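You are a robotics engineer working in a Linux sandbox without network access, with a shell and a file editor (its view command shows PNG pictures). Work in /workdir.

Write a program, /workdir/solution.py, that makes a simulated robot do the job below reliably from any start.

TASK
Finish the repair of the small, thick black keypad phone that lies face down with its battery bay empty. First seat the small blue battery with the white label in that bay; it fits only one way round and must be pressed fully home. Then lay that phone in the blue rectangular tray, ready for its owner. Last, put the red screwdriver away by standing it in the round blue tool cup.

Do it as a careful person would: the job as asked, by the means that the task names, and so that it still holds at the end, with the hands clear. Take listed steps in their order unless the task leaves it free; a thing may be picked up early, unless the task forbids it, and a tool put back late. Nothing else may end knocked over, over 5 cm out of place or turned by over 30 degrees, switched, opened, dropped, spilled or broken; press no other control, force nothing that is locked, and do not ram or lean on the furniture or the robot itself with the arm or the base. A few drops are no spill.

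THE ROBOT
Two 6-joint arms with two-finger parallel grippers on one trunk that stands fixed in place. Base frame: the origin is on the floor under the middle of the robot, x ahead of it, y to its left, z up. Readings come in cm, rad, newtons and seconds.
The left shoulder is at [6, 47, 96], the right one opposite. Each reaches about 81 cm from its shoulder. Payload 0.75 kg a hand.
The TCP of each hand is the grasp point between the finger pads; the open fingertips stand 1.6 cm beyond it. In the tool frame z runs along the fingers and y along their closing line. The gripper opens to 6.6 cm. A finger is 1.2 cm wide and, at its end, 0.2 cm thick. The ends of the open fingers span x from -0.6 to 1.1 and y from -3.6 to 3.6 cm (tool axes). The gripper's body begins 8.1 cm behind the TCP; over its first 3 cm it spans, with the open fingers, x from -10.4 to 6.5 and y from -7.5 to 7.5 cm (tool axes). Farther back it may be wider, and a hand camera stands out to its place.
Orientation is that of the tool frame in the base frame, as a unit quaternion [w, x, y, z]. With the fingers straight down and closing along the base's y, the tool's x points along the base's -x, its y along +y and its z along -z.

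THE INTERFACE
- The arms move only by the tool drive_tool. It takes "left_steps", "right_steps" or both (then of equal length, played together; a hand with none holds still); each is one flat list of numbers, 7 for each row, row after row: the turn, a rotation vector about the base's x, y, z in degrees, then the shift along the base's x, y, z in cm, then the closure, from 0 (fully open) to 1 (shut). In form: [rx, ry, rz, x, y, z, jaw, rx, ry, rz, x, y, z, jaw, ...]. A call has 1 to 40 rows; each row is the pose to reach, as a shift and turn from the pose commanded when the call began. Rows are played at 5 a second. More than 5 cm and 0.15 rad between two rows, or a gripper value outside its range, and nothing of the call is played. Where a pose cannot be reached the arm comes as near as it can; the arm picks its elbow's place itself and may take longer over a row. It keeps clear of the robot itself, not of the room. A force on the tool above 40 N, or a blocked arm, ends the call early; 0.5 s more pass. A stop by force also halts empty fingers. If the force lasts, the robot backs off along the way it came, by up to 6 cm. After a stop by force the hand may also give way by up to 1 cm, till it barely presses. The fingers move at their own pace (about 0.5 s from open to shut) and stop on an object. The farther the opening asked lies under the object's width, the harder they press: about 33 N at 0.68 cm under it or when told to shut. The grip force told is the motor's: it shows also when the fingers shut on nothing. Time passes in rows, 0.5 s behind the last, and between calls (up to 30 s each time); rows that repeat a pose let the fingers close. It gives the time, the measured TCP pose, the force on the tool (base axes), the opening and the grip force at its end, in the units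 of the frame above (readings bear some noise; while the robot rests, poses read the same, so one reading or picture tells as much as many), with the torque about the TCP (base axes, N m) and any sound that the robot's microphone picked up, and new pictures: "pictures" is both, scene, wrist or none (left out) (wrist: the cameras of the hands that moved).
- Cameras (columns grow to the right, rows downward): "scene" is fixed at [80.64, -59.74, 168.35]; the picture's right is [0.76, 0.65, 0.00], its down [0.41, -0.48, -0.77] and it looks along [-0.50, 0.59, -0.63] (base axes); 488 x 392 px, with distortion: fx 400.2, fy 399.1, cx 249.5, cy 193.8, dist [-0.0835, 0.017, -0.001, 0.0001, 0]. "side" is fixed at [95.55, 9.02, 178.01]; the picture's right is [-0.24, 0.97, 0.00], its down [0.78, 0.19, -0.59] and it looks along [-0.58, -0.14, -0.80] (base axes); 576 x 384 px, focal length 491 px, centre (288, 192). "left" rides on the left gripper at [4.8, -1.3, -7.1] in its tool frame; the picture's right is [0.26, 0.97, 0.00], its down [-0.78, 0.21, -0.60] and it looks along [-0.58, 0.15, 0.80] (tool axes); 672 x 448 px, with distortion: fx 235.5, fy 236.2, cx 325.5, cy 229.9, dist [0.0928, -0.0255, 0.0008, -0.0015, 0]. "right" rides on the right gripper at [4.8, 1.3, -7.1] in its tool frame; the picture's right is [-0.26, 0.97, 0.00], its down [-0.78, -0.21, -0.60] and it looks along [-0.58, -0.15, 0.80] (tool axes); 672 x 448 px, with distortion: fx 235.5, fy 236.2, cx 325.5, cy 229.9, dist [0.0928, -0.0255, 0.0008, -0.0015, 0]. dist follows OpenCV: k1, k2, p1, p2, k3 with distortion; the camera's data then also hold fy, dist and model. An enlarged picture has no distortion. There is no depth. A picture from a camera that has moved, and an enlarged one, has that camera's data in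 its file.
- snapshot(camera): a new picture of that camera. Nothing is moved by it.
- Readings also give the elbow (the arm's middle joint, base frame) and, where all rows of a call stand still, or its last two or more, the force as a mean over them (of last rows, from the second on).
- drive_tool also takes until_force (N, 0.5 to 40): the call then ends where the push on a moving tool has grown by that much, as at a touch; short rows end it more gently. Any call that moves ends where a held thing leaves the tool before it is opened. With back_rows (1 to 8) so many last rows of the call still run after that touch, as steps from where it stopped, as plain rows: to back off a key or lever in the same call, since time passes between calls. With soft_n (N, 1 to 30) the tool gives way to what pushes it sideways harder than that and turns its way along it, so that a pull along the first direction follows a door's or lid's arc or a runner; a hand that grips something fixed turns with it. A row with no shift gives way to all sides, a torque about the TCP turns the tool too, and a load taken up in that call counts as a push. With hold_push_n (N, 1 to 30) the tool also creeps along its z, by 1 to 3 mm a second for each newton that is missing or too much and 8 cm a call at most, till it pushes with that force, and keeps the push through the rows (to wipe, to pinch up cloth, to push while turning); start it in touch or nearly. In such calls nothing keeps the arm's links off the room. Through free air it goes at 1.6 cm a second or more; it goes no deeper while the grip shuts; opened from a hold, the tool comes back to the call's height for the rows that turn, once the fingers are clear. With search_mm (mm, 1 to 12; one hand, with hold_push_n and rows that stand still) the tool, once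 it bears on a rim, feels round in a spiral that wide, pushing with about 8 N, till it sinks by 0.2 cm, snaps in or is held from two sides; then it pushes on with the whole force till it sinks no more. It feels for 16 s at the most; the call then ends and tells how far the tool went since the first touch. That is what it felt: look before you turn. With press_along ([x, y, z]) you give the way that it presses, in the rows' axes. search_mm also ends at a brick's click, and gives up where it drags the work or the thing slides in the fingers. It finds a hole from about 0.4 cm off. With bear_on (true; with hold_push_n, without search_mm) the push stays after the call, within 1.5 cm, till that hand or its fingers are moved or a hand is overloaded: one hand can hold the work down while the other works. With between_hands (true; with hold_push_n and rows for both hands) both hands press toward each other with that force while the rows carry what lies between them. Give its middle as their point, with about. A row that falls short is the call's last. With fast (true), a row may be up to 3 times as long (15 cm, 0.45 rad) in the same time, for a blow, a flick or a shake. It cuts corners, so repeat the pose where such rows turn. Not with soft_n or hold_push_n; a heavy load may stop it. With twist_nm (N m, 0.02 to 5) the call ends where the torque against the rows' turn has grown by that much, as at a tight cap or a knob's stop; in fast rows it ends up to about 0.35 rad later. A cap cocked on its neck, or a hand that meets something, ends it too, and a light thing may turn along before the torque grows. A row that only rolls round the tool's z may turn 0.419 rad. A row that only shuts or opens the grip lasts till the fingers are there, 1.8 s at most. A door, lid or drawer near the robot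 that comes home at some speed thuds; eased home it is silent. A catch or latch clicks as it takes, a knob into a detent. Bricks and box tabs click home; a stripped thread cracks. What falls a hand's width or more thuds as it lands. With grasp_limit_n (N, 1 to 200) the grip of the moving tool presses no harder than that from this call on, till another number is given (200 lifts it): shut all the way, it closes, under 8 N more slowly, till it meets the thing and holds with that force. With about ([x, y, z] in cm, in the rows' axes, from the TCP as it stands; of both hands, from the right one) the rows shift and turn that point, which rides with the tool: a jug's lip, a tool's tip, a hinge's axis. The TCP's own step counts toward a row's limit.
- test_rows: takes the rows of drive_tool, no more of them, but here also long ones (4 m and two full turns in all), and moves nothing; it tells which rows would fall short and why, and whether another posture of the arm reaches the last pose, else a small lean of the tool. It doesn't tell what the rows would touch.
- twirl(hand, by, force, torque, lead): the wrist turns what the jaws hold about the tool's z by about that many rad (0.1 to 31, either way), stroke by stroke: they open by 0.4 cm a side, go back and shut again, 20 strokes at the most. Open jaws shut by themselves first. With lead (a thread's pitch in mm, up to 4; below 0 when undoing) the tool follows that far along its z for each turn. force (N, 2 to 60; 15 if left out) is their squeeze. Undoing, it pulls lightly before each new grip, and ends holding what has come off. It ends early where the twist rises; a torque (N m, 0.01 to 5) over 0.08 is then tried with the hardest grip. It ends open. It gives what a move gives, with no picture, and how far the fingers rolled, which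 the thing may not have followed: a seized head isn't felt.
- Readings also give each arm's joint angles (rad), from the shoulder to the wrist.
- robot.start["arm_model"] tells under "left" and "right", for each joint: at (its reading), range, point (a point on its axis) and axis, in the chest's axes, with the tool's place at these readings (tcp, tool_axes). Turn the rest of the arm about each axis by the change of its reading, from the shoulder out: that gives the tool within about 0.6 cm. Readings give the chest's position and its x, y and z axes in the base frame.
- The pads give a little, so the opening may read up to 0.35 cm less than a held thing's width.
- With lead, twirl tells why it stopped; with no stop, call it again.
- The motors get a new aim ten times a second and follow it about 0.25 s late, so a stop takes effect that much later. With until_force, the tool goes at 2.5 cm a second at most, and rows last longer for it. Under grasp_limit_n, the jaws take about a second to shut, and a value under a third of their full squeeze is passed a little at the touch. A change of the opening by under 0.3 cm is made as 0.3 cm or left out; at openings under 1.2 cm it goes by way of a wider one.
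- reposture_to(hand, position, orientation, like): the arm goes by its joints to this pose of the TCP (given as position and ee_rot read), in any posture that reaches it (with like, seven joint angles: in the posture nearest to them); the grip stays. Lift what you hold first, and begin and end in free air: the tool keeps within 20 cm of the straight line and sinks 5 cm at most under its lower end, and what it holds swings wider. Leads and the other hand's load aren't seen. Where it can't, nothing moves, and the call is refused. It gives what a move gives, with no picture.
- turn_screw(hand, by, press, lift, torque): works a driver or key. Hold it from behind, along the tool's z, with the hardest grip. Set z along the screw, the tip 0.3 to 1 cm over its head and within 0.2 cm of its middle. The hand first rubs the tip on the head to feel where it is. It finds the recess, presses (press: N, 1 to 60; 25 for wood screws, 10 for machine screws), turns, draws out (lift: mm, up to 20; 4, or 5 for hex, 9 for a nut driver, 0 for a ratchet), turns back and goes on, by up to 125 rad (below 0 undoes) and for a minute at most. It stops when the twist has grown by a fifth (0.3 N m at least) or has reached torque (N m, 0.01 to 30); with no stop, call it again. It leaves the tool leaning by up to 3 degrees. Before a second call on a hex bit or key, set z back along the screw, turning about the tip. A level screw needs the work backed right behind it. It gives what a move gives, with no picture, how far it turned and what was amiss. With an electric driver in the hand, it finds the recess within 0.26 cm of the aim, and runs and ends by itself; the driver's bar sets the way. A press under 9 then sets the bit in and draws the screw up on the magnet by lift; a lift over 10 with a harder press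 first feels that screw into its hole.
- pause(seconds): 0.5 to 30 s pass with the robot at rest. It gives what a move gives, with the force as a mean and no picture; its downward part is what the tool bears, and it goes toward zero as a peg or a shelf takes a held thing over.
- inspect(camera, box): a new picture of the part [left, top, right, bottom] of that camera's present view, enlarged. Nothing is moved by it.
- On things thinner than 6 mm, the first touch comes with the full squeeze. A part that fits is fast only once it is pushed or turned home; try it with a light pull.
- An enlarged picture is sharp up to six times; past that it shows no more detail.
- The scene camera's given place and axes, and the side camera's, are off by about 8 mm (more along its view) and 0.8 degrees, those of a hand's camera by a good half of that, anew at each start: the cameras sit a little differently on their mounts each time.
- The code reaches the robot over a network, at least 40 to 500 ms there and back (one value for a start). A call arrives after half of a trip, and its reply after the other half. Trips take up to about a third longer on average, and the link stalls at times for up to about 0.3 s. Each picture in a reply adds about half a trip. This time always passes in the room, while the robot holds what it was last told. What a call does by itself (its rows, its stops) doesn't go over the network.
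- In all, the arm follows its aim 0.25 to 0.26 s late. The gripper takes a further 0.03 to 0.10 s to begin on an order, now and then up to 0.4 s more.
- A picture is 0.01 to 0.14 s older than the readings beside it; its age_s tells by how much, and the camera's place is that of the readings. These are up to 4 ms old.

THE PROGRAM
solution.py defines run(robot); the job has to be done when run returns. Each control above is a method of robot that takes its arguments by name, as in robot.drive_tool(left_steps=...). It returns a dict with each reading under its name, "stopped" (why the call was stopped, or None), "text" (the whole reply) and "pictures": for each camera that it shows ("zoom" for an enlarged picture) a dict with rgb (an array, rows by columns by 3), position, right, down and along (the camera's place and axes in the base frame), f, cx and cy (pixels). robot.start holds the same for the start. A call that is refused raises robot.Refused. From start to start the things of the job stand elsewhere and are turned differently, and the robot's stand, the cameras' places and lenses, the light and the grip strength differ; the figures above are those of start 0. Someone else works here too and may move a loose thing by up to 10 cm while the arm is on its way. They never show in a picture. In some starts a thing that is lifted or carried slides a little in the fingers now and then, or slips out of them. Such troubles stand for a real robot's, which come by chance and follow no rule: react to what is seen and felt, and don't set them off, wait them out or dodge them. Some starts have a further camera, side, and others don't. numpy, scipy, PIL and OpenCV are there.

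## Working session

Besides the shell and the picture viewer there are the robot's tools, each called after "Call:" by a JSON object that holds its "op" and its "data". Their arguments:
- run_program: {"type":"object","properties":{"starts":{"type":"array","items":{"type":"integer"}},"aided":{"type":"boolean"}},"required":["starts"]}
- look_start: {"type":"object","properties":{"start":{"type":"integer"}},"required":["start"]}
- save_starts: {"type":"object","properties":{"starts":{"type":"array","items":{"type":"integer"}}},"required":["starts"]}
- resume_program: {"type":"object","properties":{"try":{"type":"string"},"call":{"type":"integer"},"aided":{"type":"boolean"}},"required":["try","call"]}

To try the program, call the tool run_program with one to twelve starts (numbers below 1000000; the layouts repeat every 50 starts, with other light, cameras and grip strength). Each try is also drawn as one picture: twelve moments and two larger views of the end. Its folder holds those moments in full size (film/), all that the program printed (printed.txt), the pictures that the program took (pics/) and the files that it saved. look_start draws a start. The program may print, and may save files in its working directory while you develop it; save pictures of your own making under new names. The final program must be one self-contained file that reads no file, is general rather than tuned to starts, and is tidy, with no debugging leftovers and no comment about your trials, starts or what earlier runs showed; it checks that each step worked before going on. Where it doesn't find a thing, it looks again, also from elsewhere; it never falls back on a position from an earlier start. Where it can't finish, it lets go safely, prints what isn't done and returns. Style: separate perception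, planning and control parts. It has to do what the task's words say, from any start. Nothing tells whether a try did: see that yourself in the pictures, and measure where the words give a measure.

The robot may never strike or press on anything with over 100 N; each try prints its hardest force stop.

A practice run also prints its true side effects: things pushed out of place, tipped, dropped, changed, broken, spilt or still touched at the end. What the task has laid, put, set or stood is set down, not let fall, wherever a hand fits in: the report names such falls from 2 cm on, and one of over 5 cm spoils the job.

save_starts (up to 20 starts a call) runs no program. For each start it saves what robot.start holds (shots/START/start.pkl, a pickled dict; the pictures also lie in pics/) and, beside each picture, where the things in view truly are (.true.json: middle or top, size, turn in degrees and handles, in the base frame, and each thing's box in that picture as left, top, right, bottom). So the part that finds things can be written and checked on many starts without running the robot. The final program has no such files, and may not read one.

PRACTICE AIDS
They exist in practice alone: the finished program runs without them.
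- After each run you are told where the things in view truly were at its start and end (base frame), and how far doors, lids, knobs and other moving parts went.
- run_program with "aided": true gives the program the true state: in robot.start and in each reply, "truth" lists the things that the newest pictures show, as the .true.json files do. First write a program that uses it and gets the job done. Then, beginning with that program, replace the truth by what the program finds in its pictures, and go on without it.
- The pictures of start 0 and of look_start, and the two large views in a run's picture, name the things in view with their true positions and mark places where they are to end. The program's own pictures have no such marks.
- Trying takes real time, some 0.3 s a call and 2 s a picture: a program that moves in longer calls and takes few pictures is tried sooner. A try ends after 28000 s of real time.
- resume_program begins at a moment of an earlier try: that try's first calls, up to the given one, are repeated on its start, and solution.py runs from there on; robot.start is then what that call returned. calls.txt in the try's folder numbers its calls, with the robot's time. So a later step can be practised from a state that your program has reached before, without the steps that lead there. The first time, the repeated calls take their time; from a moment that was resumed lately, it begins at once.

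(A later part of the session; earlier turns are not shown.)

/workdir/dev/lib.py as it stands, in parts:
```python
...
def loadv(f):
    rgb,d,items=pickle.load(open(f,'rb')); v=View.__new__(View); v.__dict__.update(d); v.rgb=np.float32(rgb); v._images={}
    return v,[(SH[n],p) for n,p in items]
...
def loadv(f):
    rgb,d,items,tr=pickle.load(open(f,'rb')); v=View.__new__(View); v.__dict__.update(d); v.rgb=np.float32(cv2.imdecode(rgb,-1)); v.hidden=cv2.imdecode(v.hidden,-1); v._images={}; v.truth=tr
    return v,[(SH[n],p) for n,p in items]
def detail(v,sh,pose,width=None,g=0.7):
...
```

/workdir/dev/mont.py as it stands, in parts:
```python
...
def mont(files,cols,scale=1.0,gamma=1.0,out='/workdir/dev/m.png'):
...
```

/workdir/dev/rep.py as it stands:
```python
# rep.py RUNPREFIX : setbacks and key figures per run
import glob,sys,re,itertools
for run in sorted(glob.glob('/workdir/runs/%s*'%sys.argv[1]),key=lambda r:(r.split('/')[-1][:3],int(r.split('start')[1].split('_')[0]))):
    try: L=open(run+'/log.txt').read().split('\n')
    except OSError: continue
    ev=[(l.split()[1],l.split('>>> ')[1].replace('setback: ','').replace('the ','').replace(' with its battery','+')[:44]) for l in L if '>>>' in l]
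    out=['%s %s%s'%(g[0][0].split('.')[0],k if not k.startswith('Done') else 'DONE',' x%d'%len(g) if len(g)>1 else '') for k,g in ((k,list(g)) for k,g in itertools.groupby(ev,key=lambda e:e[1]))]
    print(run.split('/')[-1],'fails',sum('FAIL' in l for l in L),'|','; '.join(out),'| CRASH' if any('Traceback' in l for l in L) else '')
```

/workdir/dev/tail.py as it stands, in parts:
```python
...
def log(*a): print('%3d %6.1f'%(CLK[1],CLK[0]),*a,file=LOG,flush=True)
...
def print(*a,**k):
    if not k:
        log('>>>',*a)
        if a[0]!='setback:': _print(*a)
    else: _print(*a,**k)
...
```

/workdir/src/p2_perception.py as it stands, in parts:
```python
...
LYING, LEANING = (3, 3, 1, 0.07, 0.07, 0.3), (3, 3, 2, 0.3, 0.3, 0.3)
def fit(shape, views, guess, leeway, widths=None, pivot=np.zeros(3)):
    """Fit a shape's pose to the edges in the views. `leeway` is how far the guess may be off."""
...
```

```bash
cd /workdir/dev; python rep.py 041; grep -v "slide\|settle\|lean\|viewpoint\|watch" ../runs/041_start386/log.txt | cut -c1-170 | sed -n 1,150p
```

```text
041_start351 fails 4 | 315 DONE 
041_start359 fails 1 | 301 DONE 
041_start360 fails 0 | 265 DONE 
041_start372 fails 3 | 359 DONE 
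041_start374 fails 3 | 402 DONE 
041_start383 fails 3 | 97 battery slipped out of fingers; 219 phone+ slipped out of fingers; 312 screwdriver has moved; 483 DONE 
041_start385 fails 4 | 95 battery slipped out of fingers; 435 DONE 
041_start386 fails 35 | 206 phone+ has shifted in fingers; 232 phone+ is lost from sight x3; 379 phone+ slipped out of fingers; 431 phone+ has shifted in fingers x2; 533 phone+ is lost from sight; 586 phone+ has shifted in fingers; 612 phone+ is lost from sight; 662 phone+ has shifted in fingers x4; 854 Not done: laying phone in tray, standing scr 
041_start388 fails 6 | 188 screwdriver has moved; 288 DONE 
041_start391 fails 7 | 220 screwdriver slipped out of fingers; 299 screwdriver cannot be brought over cup x2; 466 DONE 
041_start397 fails 1 | 32 phone has moved; 345 DONE 
041_start399 fails 7 | 310 DONE 
  1    8.2   travel left [ 25.    40.88 113.  ] err [0.11 0.12 0.19] 1.0 q [-0.29 -0.29  1.59 -0.01  1.85 -0.29]
  2    8.2 fingers 0.55 [ 0.2  -0.23 -0.11  0.17  0.07 -0.16]
  3   12.2   travel right [ 25.  -40.9 113. ] err [0.03 0.09 0.09] 0.4 q [ 0.32 -0.29  1.6  -0.01  1.84  0.32]
  4   12.2 fingers 0.90 [ 0.03  0.13  0.02 -0.18  0.12  0.29]
  6   12.2 v001_Batter doubt 2.0 sup 1.00 seen 1.00 delta [-0.27  0.08 -0.51  0.52 -0.9  -0.16] 
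  7   12.2 v002_Phone doubt 2.0 sup 1.00 seen 1.00 delta [-0.09 -0.11  0.25 -1.05 -0.36 -0.39] 
  8   12.2 v003_Tray doubt 2.0 sup 0.97 seen 1.00 delta [ 0.11  0.49 -0.52  0.03 -1.07  0.2 ] 
  9   12.2 v004_Cup doubt 2.0 sup 0.99 seen 1.00 delta [ 0.    0.05  0.02  1.08 -0.    0.  ] 
 10   12.2 v005_Screwd_FAIL doubt 2.0
 11   12.2 v006_Screwd doubt 2.0 sup 0.97 seen 1.00 delta [ 0.06 -0.29  0.36  0.51  0.16 -0.38] 
 11   12.2 detour [ 34.5  -10.38  90.     0.     0.   180.  ] 8.744647066068328
 11   12.2 PLAN phone right cost 2.2 y -0.2 tilt -18 roll 0 cam +1 goal tilt 18
 13   29.8   travel right [44.58 -9.53 96.18] err [-0.14 -0.19  0.26] 1.1 q [0.66 0.86 0.72 0.29 1.56 1.57]
 14   29.8 v007_Phone doubt 2.287311655558522 sup 0.97 seen 0.83 delta [ 0.26  1.66  0.43  2.73 -0.89 -0.65] 
 15   29.8 v008_Batter doubt 2.8941442869083294 sup 1.00 seen 1.00 delta [ 0.23  0.01  0.02 -0.47 -0.37 -0.14] 
 17   29.8 v009_Cup doubt 2.0 sup 0.99 seen 1.00 delta [-0.02 -0.03  0.08  0.38 -0.13  0.  ] 
 19   29.8 v010_Tray doubt 2.0 sup 1.00 seen 0.77 delta [-0.   -0.03  0.03 -0.09 -0.06 -0.01] 
 19   29.8 PLAN phone right cost 2.3 y -0.2 tilt -18 roll 0 cam +1 goal tilt 18
 21   35.0   travel right [46.01 -8.34 93.68] err [-0.17  0.04  0.02] 0.2 q [0.64 0.95 0.66 0.36 1.52 1.54]
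 22   35.0 v011_Phone doubt 0.8 sup 0.93 seen 0.99 delta [ 0.03 -0.02  0.05 -0.11  0.33 -0.15] 
 23   35.0 v012_Batter doubt 1.0788526735625437 sup 1.00 seen 1.00 delta [-0.01  0.06 -0.   -0.11 -0.03  0.09] 
 28   41.5 v013_Phone doubt 0.3 sup 0.98 seen 0.94 delta [ 0.03 -0.02 -0.01 -0.09  0.24 -0.06] 
 29   43.1   GRIP 5.13
 31   45.0 v014_held sup 0.97 seen 0.83 delta [-0.09 -0.    0.1   0.05  0.5  -0.23]
 32   53.8   travel right [34.42 -9.31 94.28] err [-0.1   0.05 -0.4 ] 3.4 q [ 0.97  0.86  0.8  -0.1   1.78 -0.61]
 33   53.8 v015_held sup 0.99 seen 0.85 delta [ 0.06 -0.22 -0.04  0.11 -0.16  0.05]
 36   59.7 LET GO
 37   62.0 PLAN battery right cost 0.4 y 0.0 tilt 0 roll 0 cam -1 goal tilt 0
 39   69.3   travel right [ 49.34 -18.06  95.1 ] err [-0.09  0.04  0.66] 2.1 q [0.59 0.82 0.77 0.01 1.56 0.61]
 40   69.3 v016_Batter doubt 2.0936202429437403 sup 1.00 seen 1.00 delta [-0.09  0.01 -0.3  -0.24  0.23  0.31] 
 42   69.3 v017_Cup doubt 2.0 sup 0.99 seen 1.00 delta [-0.02 -0.03  0.07  0.37 -0.1   0.  ] 
 44   69.3 v018_Tray doubt 2.0 sup 0.97 seen 1.00 delta [-0.01 -0.04  0.03 -0.1  -0.06 -0.04] 
 44   69.3 PLAN battery right cost 0.4 y 0.0 tilt 0 roll 0 cam -1 goal tilt 0
 46   74.0   travel right [ 49.38 -17.99  92.6 ] err [-0.15 -0.13 -0.33] 0.7 q [0.57 0.83 0.89 0.05 1.43 0.58]
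 47   74.0 v019_Batter doubt 0.8 sup 1.00 seen 1.00 delta [-0.01 -0.01  0.05  0.31  0.04 -0.31] 
 56   86.0 v020_Batter doubt 0.3 sup 1.00 seen 1.00 delta [-0.01 -0.   -0.01  0.05 -0.03 -0.02] 
 59   91.0   GRIP 3.77
 61   92.9 v021_held sup 1.00 seen 0.83 delta [ 0.03 -0.    0.01  0.03  0.08 -0.06]
 62  101.0   travel right [36.23 -7.72 94.72] err [-0.01 -0.02  0.23] 3.1 q [0.91 0.72 0.98 0.01 1.46 2.5 ]
 63  101.0 v022_Phone doubt 2.2177216734381595 sup 1.00 seen 0.62 delta [ 0.07 -0.09  0.1  -0.06 -0.42  0.3 ] 
 63  101.0 PLAN battery right cost 0.2 y 0.1 tilt 0 roll 0 cam -1 goal tilt 0
 64  101.0 v023_held sup 1.00 seen 0.91 delta [ 0.15 -0.05 -0.    0.08 -0.02  0.  ]
 65  103.9   travel right [35.99 -8.04 94.02] err [-0.05  0.16 -0.41] 0.3 q [0.9  0.69 1.07 0.05 1.36 2.47]
 66  103.9 v024_Phone doubt 0.6080608633546295 sup 0.94 seen 0.70 delta [ 0.01  0.01  0.02  0.01 -0.14 -0.11] 
 72  112.9 v025_held sup 1.00 seen 0.91 delta [ 0.02  0.02  0.02  0.04 -0.1   0.05]
 73  112.9 v026_Phone doubt 0.3 sup 0.99 seen 0.60 delta [ 0.01  0.08 -0.08 -0.01 -0.31 -0.07] 
 78  119.6 v027_held sup 1.00 seen 0.91 delta [-0.02 -0.01  0.02 -0.02  0.05 -0.07]
 79  119.6 v028_Phone doubt 0.3 sup 0.99 seen 0.70 delta [-0.05 -0.02  0.01 -0.   -0.19 -0.61] 
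 80  121.5 LET GO
 84  127.5   travel right [34.57 -9.32 95.07] err [0.03 0.14 0.15] 0.5 q [0.9  0.61 1.15 0.06 1.36 2.48]
 85  127.5 v029_PhoneB doubt 1.2680589121794101 sup 0.99 seen 0.92 delta [-0.44 -0.08 -0.02  0.33  0.3  -2.39] 
 86  127.5 v030_Batter doubt 1.2 sup 1.00 seen 1.00 delta [ 0.01 -0.07  0.17 -0.36  0.25 -3.55] 
 86  127.5 BAY True [ 0.01 -0.07  0.17 -0.36  0.25 -3.55]
 90  136.8 HEARD  snap
 90  136.8 FORCE right [5.8, 8.7, 14.3]
 90  136.8 PRESS 8 True h 1.45
 94  143.6   travel right [35.03 -9.21 95.07] err [ 0.07  0.01 -0.14] 0.3 q [0.89 0.63 1.13 0.05 1.37 2.52]
 95  143.6 v031_PhoneB doubt 1.238849498067207 sup 0.97 seen 1.00 delta [-0.01 -0.09  0.02 -0.22 -0.11  0.04] 
 96  143.6 v032_Batter doubt 1.2 sup 1.00 seen 1.00 delta [-0.01  0.05 -0.14  0.18  0.09 -0.1 ] 
 96  143.6 BAY True [ 0.01 -0.02  0.03 -0.17  0.33 -3.65]
 96  143.6 TRAY False [-13.24 -34.91   0.     0.     0.   177.83]
 96  143.6 detour [ 44.5   -0.38  90.     0.     0.   180.  ] 5.494457145775549
 96  143.6 PLAN phone with its battery left cost 5.3 y -3.0 tilt -24 roll 0 cam +1 goal tilt 24
 97  152.8   travel right [ 25.  -40.9 113. ] err [0.53 0.29 0.95] 3.5 q [ 0.24 -0.22  1.52  0.08  1.92  0.28]
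100  165.2   travel left [33.02 -8.33 97.87] err [0.1  0.2  0.49] 0.6 q [-1.04  0.94  0.55 -0.22  1.31 -2.55]
101  165.2 v033_Loaded doubt 2.546421121714874 sup 0.87 seen 0.94 delta [-0.47  0.06 -0.36 -1.5   1.57 -3.42] 
103  165.2 v034_Cup doubt 2.0 sup 0.99 seen 1.00 delta [-0.02 -0.02  0.03  0.14  0.04  0.  ] 
105  165.2 v035_Tray doubt 2.0 sup 0.96 seen 1.00 delta [-0.01 -0.04  0.03 -0.11 -0.07 -0.03] 
105  165.2 PLAN phone with its battery left cost 5.8 y -3.0 tilt -24 roll 0 cam +1 goal tilt 24
107  171.0   travel left [35.65 -7.85 94.73] err [-0.19  0.21  0.13] 0.3 q [-1.01  0.99  0.57 -0.23  1.25 -2.43]
108  171.0 v036_Loaded doubt 0.8103504600152007 sup 0.82 seen 0.94 delta [ 0.1  -0.11 -0.03 -0.43 -0.45 -0.06] 
115  182.1 v037_Loaded doubt 0.3 sup 0.75 seen 0.41 delta [ 0.16  0.    0.01  0.23 -0.4  -0.28] 
117  185.8   GRIP 5.13
119  187.7 v038_held_FAIL
121  191.0 v039_held_FAIL
122  194.9   travel left [36.52 -6.4  94.31] err [-0.01 -0.03 -0.28] 0.4 q [-0.99  0.96  0.66 -0.21  1.2  -2.51]
123  194.9 v040_held_FAIL
128  204.5 LET GO
129  206.8 >>> setback: the phone with its battery has shifted in the fingers
132  207.8 v041_Loaded doubt 2.0 sup 0.84 seen 0.78 delta [ 0.    0.    0.02 -0.09 -0.08  0.  ] 
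132  207.8 TRAY False [ -11.67  -35.12    0.     -0.     -0.   -179.02]
132  207.8 detour [ 44.5   -0.38  90.     0.     0.   180.  ] 5.468750480698139
132  207.8 PLAN phone with its battery left cost 5.7 y -3.0 tilt -24 roll 0 cam +1 goal tilt 24
134  213.6   travel left [36.54 -6.38 97.87] err [-0.12 -0.01  0.62] 0.5 q [-0.99  0.95  0.52 -0.2   1.34 -2.54]
135  213.6 v042_Loaded doubt 2.603889616233519 sup 0.85 seen 1.00 delta [-0.09  0.03  0.    0.35  0.38  0.18] 
137  213.6 v043_Cup doubt 2.0 sup 0.99 seen 1.00 delta [-0.01 -0.02  0.05  0.3  -0.1   0.  ] 
139  213.6 v044_Tray doubt 2.0 sup 0.95 seen 1.00 delta [-0.   -0.03  0.02 -0.06  0.   -0.01] 
139  213.6 PLAN phone with its battery left cost 5.7 y -3.0 tilt -24 roll 0 cam +1 goal tilt 24
141  219.7   travel left [36.57 -7.73 94.73] err [ 0.1   0.23 -0.27] 0.2 q [-1.    1.01  0.56 -0.19  1.24 -2.54]
142  219.7 v045_Loaded doubt 0.8 sup 0.84 seen 0.86 delta [ 0.02 -0.    0.   -0.22 -0.31 -0.16] 
150  232.0 v046_Loaded_FAIL doubt 0.3
152  232.0 v047_Loaded doubt 2.0 sup 0.89 seen 0.96 delta [ 0.01  0.06  0.1   0.07 -0.21  0.12] 
154  232.0 v048_Loaded_FAIL doubt 2.0
154  232.0 >>> setback: the phone with its battery is lost from sight
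155  238.8 TRAY False [ -11.62  -35.11    0.     -0.     -0.   -178.99]
155  238.8 detour [ 44.5   -0.38  90.     0.     0.   180.  ] 5.467632627888515
155  238.8 PLAN phone with its battery left cost 5.7 y -3.0 tilt -24 roll 0 cam +1 goal tilt 24
157  243.0   travel left [36.59 -6.37 97.87] err [ 0.08 -0.08  0.32] 0.4 q [-0.99  0.96  0.52 -0.2   1.32 -2.55]
158  243.0 v049_Loaded doubt 2.5582583840172077 sup 0.83 seen 1.00 delta [-0.    0.01  0.02  0.24  0.19  0.16] 
160  243.0 v050_Cup doubt 2.0 sup 0.99 seen 1.00 delta [ 0.    0.    0.04  0.41 -0.16  0.  ] 
162  243.0 v051_Tray doubt 2.0 sup 0.96 seen 1.00 delta [-0.   -0.02  0.02 -0.09 -0.05 -0.06] 
162  243.0 PLAN phone with its battery left cost 5.6 y -3.0 tilt -24 roll 0 cam +1 goal tilt 24
164  249.1   travel left [36.55 -7.73 94.73] err [-0.04 -0.    0.12] 0.3 q [-1.    1.01  0.53 -0.2   1.26 -2.54]
165  249.1 v052_Loaded doubt 0.8084379487369392 sup 0.85 seen 0.94 delta [-0.03  0.01  0.01 -0.19  0.05 -0.11] 
173  261.7 v053_Loaded_FAIL doubt 0.3
175  261.7 v054_Loaded doubt 2.0 sup 0.89 seen 0.96 delta [ 0.01  0.05  0.09  0.02 -0.1   0.09] 
177  261.7 v055_Loaded_FAIL doubt 2.0
177  261.7 >>> setback: the phone with its battery is lost from sight
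180  280.1   travel left [ 25.    40.88 113.  ] err [ 0.57 -0.23  0.81] 3.5 q [-0.32 -0.25  1.56  0.01  1.88 -0.32]
182  280.1 v056_Tray doubt 2.0 sup 0.95 seen 1.00 delta [-0.    0.02 -0.02 -0.05  0.02  0.02] 
185  280.1 v057_Loaded doubt 2.0 sup 0.89 seen 1.00 delta [ 0.01  0.08  0.15  0.06 -0.14  0.12] 
185  280.1 TRAY False [ -11.6   -34.97    0.     -0.     -0.   -175.4 ]
185  280.1 detour [ 44.5   -0.38  90.     0.     0.   180.  ] 5.4645835049080524
185  280.1 PLAN phone with its battery left cost 5.5 y -3.0 tilt -24 roll 0 cam +1 goal tilt 24
188  297.0   travel left [36.34 -6.23 97.87] err [-0.04  0.19  0.34] 0.8 q [-1.    0.93  0.58 -0.16  1.3  -2.62]
189  297.0 v058_Loaded doubt 2.558891149350489 sup 0.87 seen 0.95 delta [ 0.04  0.16  0.   -0.01  0.11 -3.46] 
191  297.0 v059_Cup doubt 2.0 sup 0.99 seen 1.00 delta [-0.01 -0.03  0.06  0.35 -0.17  0.  ] 
193  297.0 v060_Tray doubt 2.0 sup 0.95 seen 0.96 delta [-0.   -0.01  0.01 -0.04 -0.02 -0.  ] 
193  297.0 PLAN phone with its battery left cost 5.6 y -3.0 tilt -24 roll 0 cam +1 goal tilt 24
195  303.5   travel left [36.57 -7.75 94.73] err [-0.08 -0.   -0.21] 0.2 q [-1.    1.02  0.54 -0.19  1.25 -2.55]
196  303.5 v061_Loaded doubt 0.8 sup 0.86 seen 0.93 delta [ 0.08 -0.03 -0.02 -0.01 -0.09 -0.1 ] 
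204  315.9 v062_Loaded_FAIL doubt 0.3
206  315.9 v063_Loaded doubt 2.0 sup 0.89 seen 0.96 delta [ 0.01 -0.    0.   -0.04 -0.12  0.07] 
208  315.9 v064_Loaded_FAIL doubt 2.0
208  315.9 >>> setback: the phone with its battery is lost from sight
211  334.2   travel left [ 25.    40.88 113.  ] err [ 0.48 -0.3   1.41] 3.6 q [-0.33 -0.24  1.53  0.01  1.9  -0.26]
213  334.2 v065_Tray doubt 2.0 sup 0.96 seen 1.00 delta [-0.01  0.   -0.01 -0.05  0.    0.03] 
216  334.2 v066_Loaded doubt 2.0 sup 0.89 seen 1.00 delta [ 0.    0.02  0.05 -0.03 -0.18 -0.01] 
216  334.2 TRAY False [ -11.62  -34.96    0.     -0.     -0.   -175.4 ]
216  334.2 detour [ 44.5   -0.38  90.     0.     0.   180.  ] 5.464842119594602
216  334.2 PLAN phone with its battery left cost 5.5 y -3.0 tilt -24 roll 0 cam +1 goal tilt 24
219  351.5   travel left [36.34 -6.23 97.87] err [0.   0.13 0.15] 0.9 q [-0.99  0.95  0.54 -0.19  1.33 -2.55]
220  351.5 v067_Loaded doubt 2.5277875719312592 sup 0.86 seen 0.93 delta [-0.21  0.13  0.01  0.04  0.    0.05] 
222  351.5 v068_Cup doubt 2.0 sup 0.99 seen 1.00 delta [ 0.    0.01  0.01  0.27 -0.08  0.  ] 
224  351.5 v069_Tray doubt 2.0 sup 0.95 seen 1.00 delta [-0.   -0.    0.   -0.04  0.03 -0.01] 
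224  351.5 PLAN phone with its battery left cost 5.6 y -3.0 tilt -24 roll 0 cam +1 goal tilt 24
226  357.4   travel left [36.55 -7.72 94.73] err [0.05 0.11 0.04] 0.3 q [-1.    1.    0.55 -0.2   1.25 -2.54]
227  357.4 v070_Loaded doubt 0.8046946754895018 sup 0.81 seen 0.93 delta [ 0.05  0.02  0.   -0.08 -0.08 -0.05] 
235  369.6 v071_Loaded doubt 0.3 sup 0.75 seen 0.44 delta [ 0.05  0.    0.02  0.14 -0.52 -0.22] 
240  377.3   GRIP 5.13
241  379.5 STOPPED stopped in row 6 (left hand): the held thing left the tool; the commanded pose is now the measured one
241  379.5 >>> setback: the phone with its battery slipped out of the fingers
244  381.0 v072_Loaded doubt 2.0 sup 0.79 seen 0.63 delta [ 0.    0.    0.   -0.08 -0.17 -0.02] 
244  381.0 TRAY False [ -11.54  -35.18    0.     -0.     -0.   -175.6 ]
244  381.0 detour [ 44.5   -0.38  90.     0.     0.   180.  ] 5.469206816636472
244  381.0 PLAN phone with its battery left cost 5.6 y -3.0 tilt -24 roll 0 cam +1 goal tilt 24
246  387.0   travel left [36.44 -6.45 97.87] err [-0.03 -0.03 -0.31] 0.5 q [-0.99  0.96  0.53 -0.2   1.32 -2.54]
247  387.0 v073_Loaded doubt 2.457218101368447 sup 0.86 seen 0.95 delta [-0.08 -0.01 -0.01 -0.08  0.14  0.17] 
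249  387.0 v074_Cup doubt 2.0 sup 0.99 seen 1.00 delta [-0.01 -0.02  0.04  0.34 -0.14  0.  ] 
251  387.0 v075_Tray doubt 2.0 sup 0.97 seen 1.00 delta [-0.   -0.02  0.02 -0.07 -0.   -0.01] 
```

View /workdir/runs/041_start386/film.png

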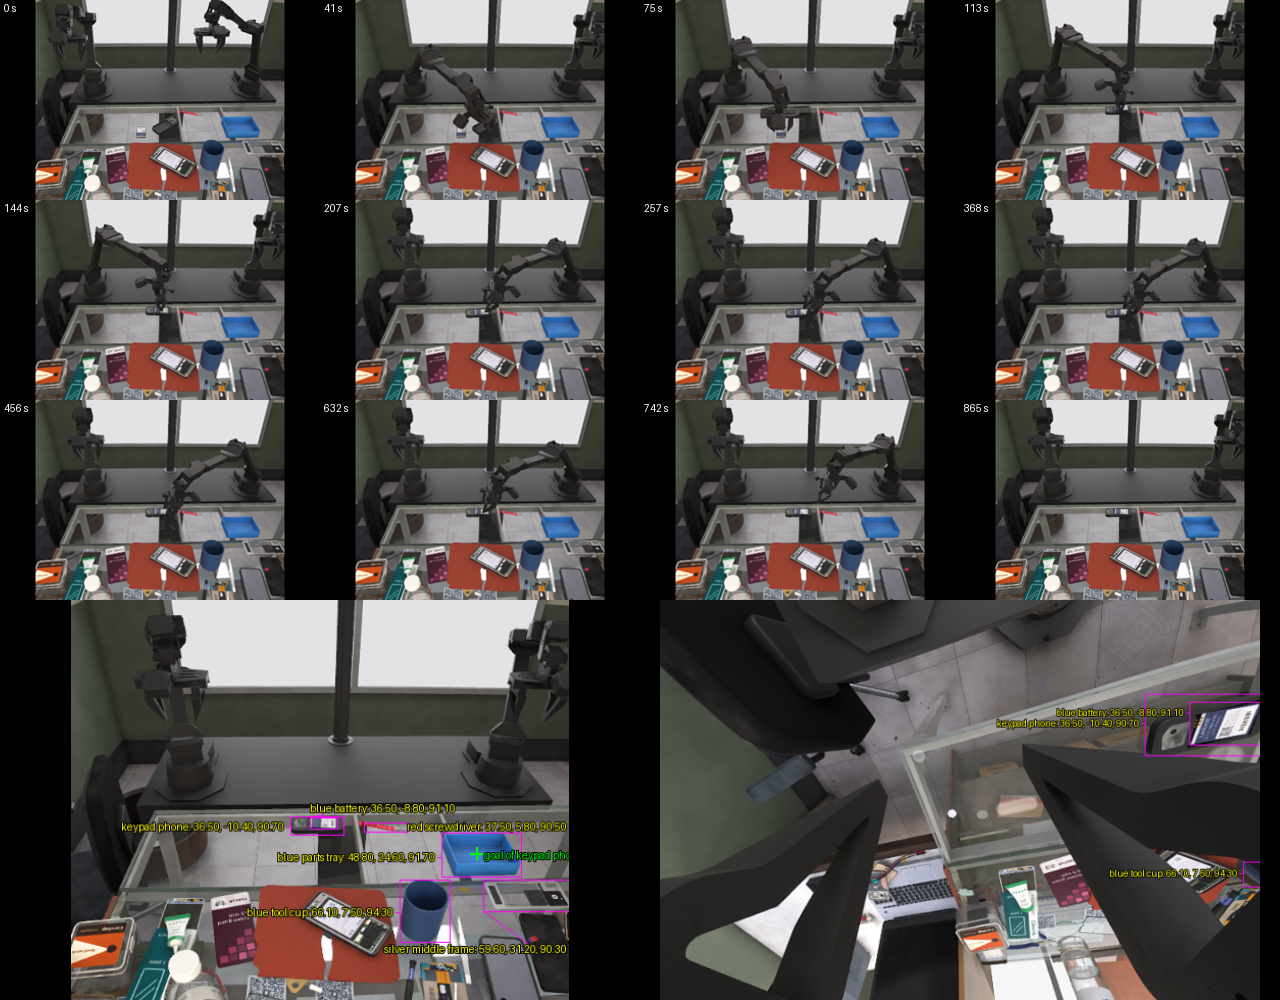

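```bash
cd /workdir/dev; python - <<'E'
from lib import *
R='/workdir/runs/041_start386/'
ims=[]
for n in ('v032_Batter','v036_Loaded','v037_Loaded','v038_held_FAIL','v046_Loaded_FAIL','v047_Loaded'):
    v,it=loadv(R+n+'.pkl'); sh,p=it[0]
    s=fit(sh,[v],p,LYING,sh.search_widths[2:]); print(n,s.support,s.seen)
    ims.append(detail(v,sh,s.pose))
mont(ims,3,0.8)
E
cat ../src/p3_planning.py | sed -n 215,420p
```

```text
v032_Batter 1.0 1.0
v036_Loaded 0.8235294117647058 0.9400643223910575
v037_Loaded 0.75 0.4066628542202791
v038_held_FAIL 0.6981132075471698 0.3863891605688629
v046_Loaded_FAIL 0.7068965517241379 0.3852729642245726
v047_Loaded 0.8936170212765957 0.9588299321097967
# ---------------------------------------------------------------- planning: holds, goals and detours

@dataclass
class Handling:
    """How a thing is gripped: its width, the opening to come with, where along it, and how low the fingertips go.

    The first of the places and depths are the best; with the fingertips over `shallowest` a thing is not carried off.
    The tilt costs are for raising and for lowering the camera's side, which lets a long load fill the picture.
    The last cost is for a blind hold.
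    """
    width: float
    opening: float
    places: tuple
    depths: tuple
    shallowest: float
    tilt_costs: tuple
    blind_cost: float = 0.0


PHONE_HANDLING = Handling(5.2, FULL_OPENING, (-0.2, -1.5, -3.0, -4.2), (0.3, 0.5, 0.7), 0.95, (1.5, 11.0))
HANDLING = {BATTERY: Handling(3.9, 5.2, (0.0, -1.3, 1.3, -2.4, 2.4), (0.1, 0.19, 0.28), 0.7, (5.0, 5.0)),
            PHONE: PHONE_HANDLING, LOADED_PHONE: PHONE_HANDLING,
            SCREWDRIVER: Handling(0.9, 2.4, (-3.8, -4.4, -2.8, -1.3, 0.0, 1.4, 2.7), (-0.45, -0.3), 0.3, (0.5, 0.5), 1.5)}


def hold_at(y, depth, yaw, tilt):
    """A tool pose in a thing's frame, with the fingertips' lower corner at a depth. The camera's side goes down by `tilt`."""
    return shift(0, y, depth + 0.55 * abs(np.sin(tilt))) @ turn("z", yaw) @ turn("y", np.pi - tilt) @ shift(*-FINGERTIP)


def is_blind(holds):
    """Whether a hold has the thing's +y end behind the fingers, as the hand's camera sees it."""
    return holds[..., 1, 0] < 0


def holds_of(shape, places=None, depths=None, rolls=(0.0, 0.2, -0.2)):
    """The ways to grip a thing across, at so many of its places and depths, and what each costs."""
    handling, holds, costs = HANDLING[shape], [], []
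    for y, depth, roll, yaw, tilt in itertools.product(handling.places[:places], handling.depths[:depths], rolls,
                                                       (np.pi / 2, -np.pi / 2), np.radians(np.arange(-30, 40, 6))):
        middle = shift(z=depth + 0.6 * abs(roll))
        holds.append(middle @ turn("y", roll) @ hold_at(y, 0, yaw, tilt))
        costs.append(0.5 * abs(y - handling.places[0]) + handling.tilt_costs[int(tilt > 0)] * tilt ** 2
                     + 10 * abs(roll) + 8 * (depth - handling.depths[0]) + handling.blind_cost * is_blind(holds[-1]))
    return np.array(holds), np.array(costs)


@dataclass
class Destination:
    """Where a thing may go: poses in the frame of a base (None: the room), their costs, and the way down to them."""
    base: Shape
    poses: np.ndarray
    costs: np.ndarray
    rise: float

    def goals(self, things):
        return things[self.base] @ self.poses if self.base else self.poses


def standing_in_cup():
    """On its tip and leaning a little toward a near part of the rim, so that the tip does not skid when it is let go."""
    choices = list(itertools.product(np.radians(np.arange(0, 360, 12)), np.radians((-14, -8, 8, 14, 20)), (0.1, 0.8)))
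    upright = turn("z", np.pi / 2) @ turn("x", -np.pi / 2) @ shift(y=-SCREWDRIVER.tip)
    poses = [turn("z", heading) @ shift(2.0 * np.sign(lean) - 8 * np.tan(lean), 0, CUP.floor + drop) @ turn("y", lean) @ upright
             for heading, lean, drop in choices]
    return Destination(CUP, np.array(poses), np.array([8 * abs(lean) + drop - 0.7 for _, lean, drop in choices]), 9.2)


def on_counter(pose):
    return Destination(None, pose[None], np.zeros(1), 2.5)


IN_BAY = Destination(PHONE, PHONE.seat[None], np.zeros(1), 2.5)
IN_TRAY = Destination(TRAY, np.array([shift(z=TRAY.floor) @ turn("z", yaw) for yaw in (0, np.pi)]), np.zeros(2), 4.3)
IN_CUP = standing_in_cup()
DESTINATIONS = {BATTERY: IN_BAY, PHONE: IN_TRAY, LOADED_PHONE: IN_TRAY, SCREWDRIVER: IN_CUP}


@dataclass
class Transfer:
    """A thing's way in one grip: the tool's pose in its frame, and its last pose in the frame of the destination's base."""
    arm: object
    hold: np.ndarray
    goal: np.ndarray
    cost: float


def reach_costs(arm, poses, holds, rise, slack=1.0):
    """The cost of being at a thing and over it, for each of its poses (rows) and each hold (columns)."""
    tools = poses[:, None] @ holds
    return arm.strain(tools, slack) + 0.5 * arm.strain(shift(z=rise) @ tools, max(slack, 1.3))


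def crowding(tools, hand, things, least, up=np.array([0, 0, 1])):
    """The cost of little room for tool poses and the way down to them."""
    room = np.min([clearance(shift(*rise * up) @ tools, hand, things) for rise in (0, 1.5, 4)], 0)
    return np.where(room < least, np.inf, 0.8 / np.maximum(room, 0.1))


def without(things, *shapes):
    return {shape: pose for shape, pose in things.items() if shape not in shapes}


def lies_flat(shape, pose):
    return abs(pose[2, 3] - COUNTER_Z - shape.rest_height) < 1e-3 and tilt_of(pose) < 1e-3


def near(points, things, distance):
    """The things that are, seen from above, at most so far from some of these points."""
    return [shape for shape, pose in things.items()
            if distance_to(shape, apply(inverse(pose), points * (1, 1, 0)), False).min() <= distance]


def supports_of(shape, pose, things):
    """The things that a thing at this pose lies on, lies in or leans against."""
    if lies_flat(shape, pose) or not shape.may_lean:
        return []
    points = apply(pose, outline_points(shape) * (0.7 if tilt_of(pose) < 0.13 else 1.1))
    return near(points, without(things, shape, BATTERY, SCREWDRIVER), 0.0)


def riders_of(shape, things):
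    return [other for other, pose in things.items() if shape in supports_of(other, pose, things)]


def neighbours_of(shape, things):
    return near(apply(things[shape], outline_points(shape)), without(things, shape), 2.5)


def is_stuck(shape, things):
    """Whether a thing has to be dragged free before a grip: there is no room for one, or a thin thing leans."""
    pose = things[shape]
    leans = tilt_of(pose) > 0.13 and apply(pose, shape.corners)[:, 2].min() < COUNTER_Z + 0.45
    return shape is BATTERY and leans or not len(grips_of(shape, things)[0])


def grips_of(shape, things):
    """The holds for picking a thing up where it lies, and their costs. One that doesn't lie flat takes any that fits."""
    pose, hand = things[shape], Hand(HANDLING[shape].opening)
    if not lies_flat(shape, pose):
        (holds, costs), least = holds_of(shape), 0.04
    elif shape is SCREWDRIVER:
        (holds, costs), least = holds_of(shape, depths=1), 0.15
    else:
        (holds, costs), least = holds_of(shape, 3, 1, [0.0]), 0.3
    costs = costs + crowding(pose @ holds, hand, without(things, shape), least, pose[:3, 2])
    usable = np.isfinite(costs) & (height_of(pose @ holds, hand) > -0.15)
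    return holds[usable], costs[usable]


def plan_transfer(arms, shape, destination, things, former=None):
    """The cheapest way to bring a thing to a destination in one grip, or None.

    A held thing keeps its grip, and holds like that of a former plan are preferred. What goes into the cup has to be in sight.
    """
    handling, plans = HANDLING[shape], []
    holder = [arm for arm in arms if arm.hand.load is shape]
    holds, grip_costs = (holder[0].hand.hold()[None], np.zeros(1)) if holder else grips_of(shape, things)
    if destination is IN_CUP:
        grip_costs = np.where(is_blind(holds), np.inf, grip_costs)
    if former:
        grip_costs = grip_costs + [2 * gap(hold, former.hold)[1] for hold in holds]
    for arm in holder or arms:
        if holder:
            first, costs = arm.pose[None], grip_costs
        else:
            first = things[shape] @ holds
            costs = grip_costs + reach_costs(arm, things[shape][None], holds, 3.0, 1.2 if former else 1.0)[0]
        goals = destination.goals(things)
        costs = costs + destination.costs[:, None] + reach_costs(arm, goals, holds, destination.rise, 1.35 if holder else 1.2 if former else 1.0)
        costs = costs + 0.05 * np.abs(arm.kinematics.joints(goals[:, None] @ holds) - arm.kinematics.joints(first)).sum(-1)
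        order = np.argsort(costs, axis=None)[:600]
        rows, columns = np.unravel_index(order[np.isfinite(costs.flat[order])], costs.shape)
        if len(rows):
            others = without(things, shape, PHONE if destination is IN_BAY else None)
            tools = goals[rows] @ holds[columns]
            totals = costs[rows, columns] + crowding(tools, Hand(handling.width + 0.5), others, 0.05 if holder else 0.2)
            best = np.argmin(totals)
            plans.append(Transfer(arm, holds[columns[best]], destination.poses[rows[best]], totals[best]))
    return min((plan for plan in plans if np.isfinite(plan.cost)), key=lambda plan: plan.cost, default=None)


def costs_to(arms, shape, things, goals):
    """The rough cost of bringing a thing from where it lies to each of many poses."""
    holds, grip_costs = grips_of(shape, things)
    best = np.inf
    for arm in arms:
        costs = grip_costs + reach_costs(arm, things[shape][None], holds, 3.0)[0]
        few = np.argsort(costs)[:50]
        best = np.minimum(best, (costs[few] + reach_costs(arm, goals, holds[few], 2.5)).min(1, initial=np.inf))
    return best


def costs_from(arms, shape, things, starts):
    """The rough cost of bringing a thing from each of many poses to its destination."""
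    destination, (holds, costs) = DESTINATIONS[shape], holds_of(shape, 1, 1, [0.0])
    return np.min([costs + reach_costs(arm, starts, holds, 3.0) + reach_costs(arm, destination.goals(things), holds, destination.rise).min(0)
                   for arm in arms], axis=(0, 2))


def free_spots(shape, things, ground):
    """Flat poses on the ground with room around them and wholly behind the counter's edge, and what each costs."""
    spots = np.array([flat_pose(x, y, yaw) @ shift(z=shape.rest_height) for x, y, yaw in itertools.product(
        *(np.arange(low, high, 2.0) for low, high in zip(ground.low + (1.5, 0.6), ground.high)), np.radians(np.arange(0, 360, 15)))])
    spots = spots[(ground.outside(spots[:, :3, 3]) < -2.0) & (ground.outside(carried(spots, box([0], (-6, 6), [0]))).max(-1) < 1.0)]
    outline = outline_points(shape)
```

View /workdir/dev/m.png

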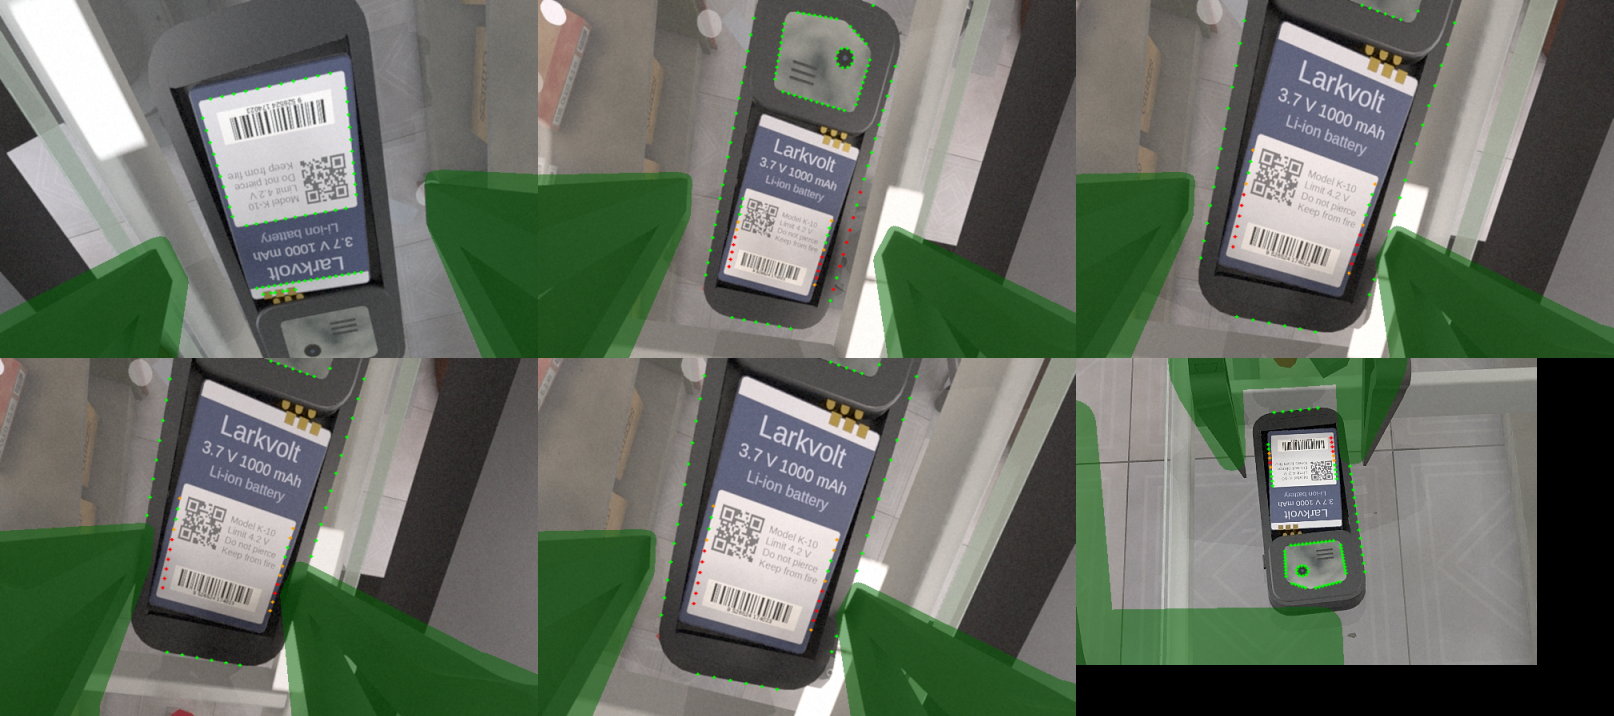

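```bash
cd /workdir/dev; sed -n '/^ 65 /,/^ 86 /p' ../runs/041_start386/log.txt | cut -c1-150; python - <<'E'
import glob,re,numpy as np
A=[]
for f in sorted(glob.glob('/workdir/runs/0[2-4]*/log.txt')):
    L=[l for l in open(f) if ' BAY True' in l]
    if L: A.append((f.split('/')[3],[float(x) for x in L[-1].split('[')[1].strip(']\n').split()]))
X=np.array([a[1] for a in A]); print(len(X)); np.set_printoptions(suppress=True,precision=2)
print(np.percentile(X,[0,5,25,50,75,95,100],axis=0))
print([(a[0],a[1][0],a[1][5]) for a in A if abs(a[1][5])>1.5 or abs(a[1][0])>0.12])
E
```

```text
 65  103.9   travel right [35.99 -8.04 94.02] err [-0.05  0.16 -0.41] 0.3 q [0.9  0.69 1.07 0.05 1.36 2.47]
 66  103.9 v024_Phone doubt 0.6080608633546295 sup 0.94 seen 0.70 delta [ 0.01  0.01  0.02  0.01 -0.14 -0.11] 
 66  103.9   lean right [-2.48 -1.75  0.93] dz -0.22
 67  106.9     slide [-0.01 -0.07  0.11] 0.4
 67  106.9   settle [-0.01 -0.07  0.11] 0.4 h 2.15
 68  108.5     slide [0.03 0.03 0.12] 0.4
 69  110.0     slide [-0.12 -0.05  0.02] 0.5
 70  111.4     slide [-0.05 -0.03  0.09] 0.1
 71  112.9     slide [0.17 0.02 0.07] 0.5
 71  112.9   settle [0.17 0.02 0.07] 0.5 h 1.91
 72  112.9 v025_held sup 1.00 seen 0.91 delta [ 0.02  0.02  0.02  0.04 -0.1   0.05]
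 73  112.9 v026_Phone doubt 0.3 sup 0.99 seen 0.60 delta [ 0.01  0.08 -0.08 -0.01 -0.31 -0.07] 
 73  112.9   lean right [-2.5  -2.06  0.92] dz -0.14
 74  115.2     slide [-0.14 -0.03  0.05] 0.1
 75  116.7     slide [ 0.03 -0.   -0.12] 0.2
 76  118.1     slide [ 0.03  0.01 -0.1 ] 0.3
 77  119.6     slide [ 0.03  0.01 -0.08] 0.1
 77  119.6   settle [ 0.03  0.01 -0.08] 0.1 h 1.41
 78  119.6 v027_held sup 1.00 seen 0.91 delta [-0.02 -0.01  0.02 -0.02  0.05 -0.07]
 79  119.6 v028_Phone doubt 0.3 sup 0.99 seen 0.70 delta [-0.05 -0.02  0.01 -0.   -0.19 -0.61] 
 79  119.6   lean right [-2.51 -2.25  0.92] dz -0.15
 80  121.5 LET GO
 81  123.4     slide [-0.01  0.04 -0.31] 0.3
 83  125.9   viewpoint ['phone', 'battery'] [0. 0. 2.]
 84  127.5   travel right [34.57 -9.32 95.07] err [0.03 0.14 0.15] 0.5 q [0.9  0.61 1.15 0.06 1.36 2.48]
 85  127.5 v029_PhoneB doubt 1.2680589121794101 sup 0.99 seen 0.92 delta [-0.44 -0.08 -0.02  0.33  0.3  -2.39] 
 85  127.5   lean right [-2.17 -1.97  0.92] dz -0.12
 86  127.5 v030_Batter doubt 1.2 sup 1.00 seen 1.00 delta [ 0.01 -0.07  0.17 -0.36  0.25 -3.55] 
122
[[-0.02 -0.16 -0.03 -0.84 -1.06 -3.65]
 [-0.01 -0.11 -0.02 -0.5  -0.66 -0.57]
 [ 0.01 -0.03 -0.01 -0.17  0.25 -0.08]
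 [ 0.01 -0.02  0.01  0.14  0.46  0.02]
 [ 0.02  0.01  0.03  0.33  0.68  0.17]
 [ 0.02  0.03  0.06  0.52  0.94  0.78]
 [ 0.03  0.06  0.07  0.56  1.23  3.22]]
[('020_start37', 0.01, 2.59), ('021_start101', 0.02, 1.63), ('021_start122', 0.01, 2.24), ('030_start156', -0.0, 2.63), ('031_start156', -0.0, -2.65), ('032_start173', -0.01, -1.89), ('032_start179', -0.01, -2.12), ('032_start180', 0.01, 3.22), ('034_start201', 0.01, -2.46), ('035_start299', -0.01, -1.65), ('041_start386', 0.01, -3.65)]
```

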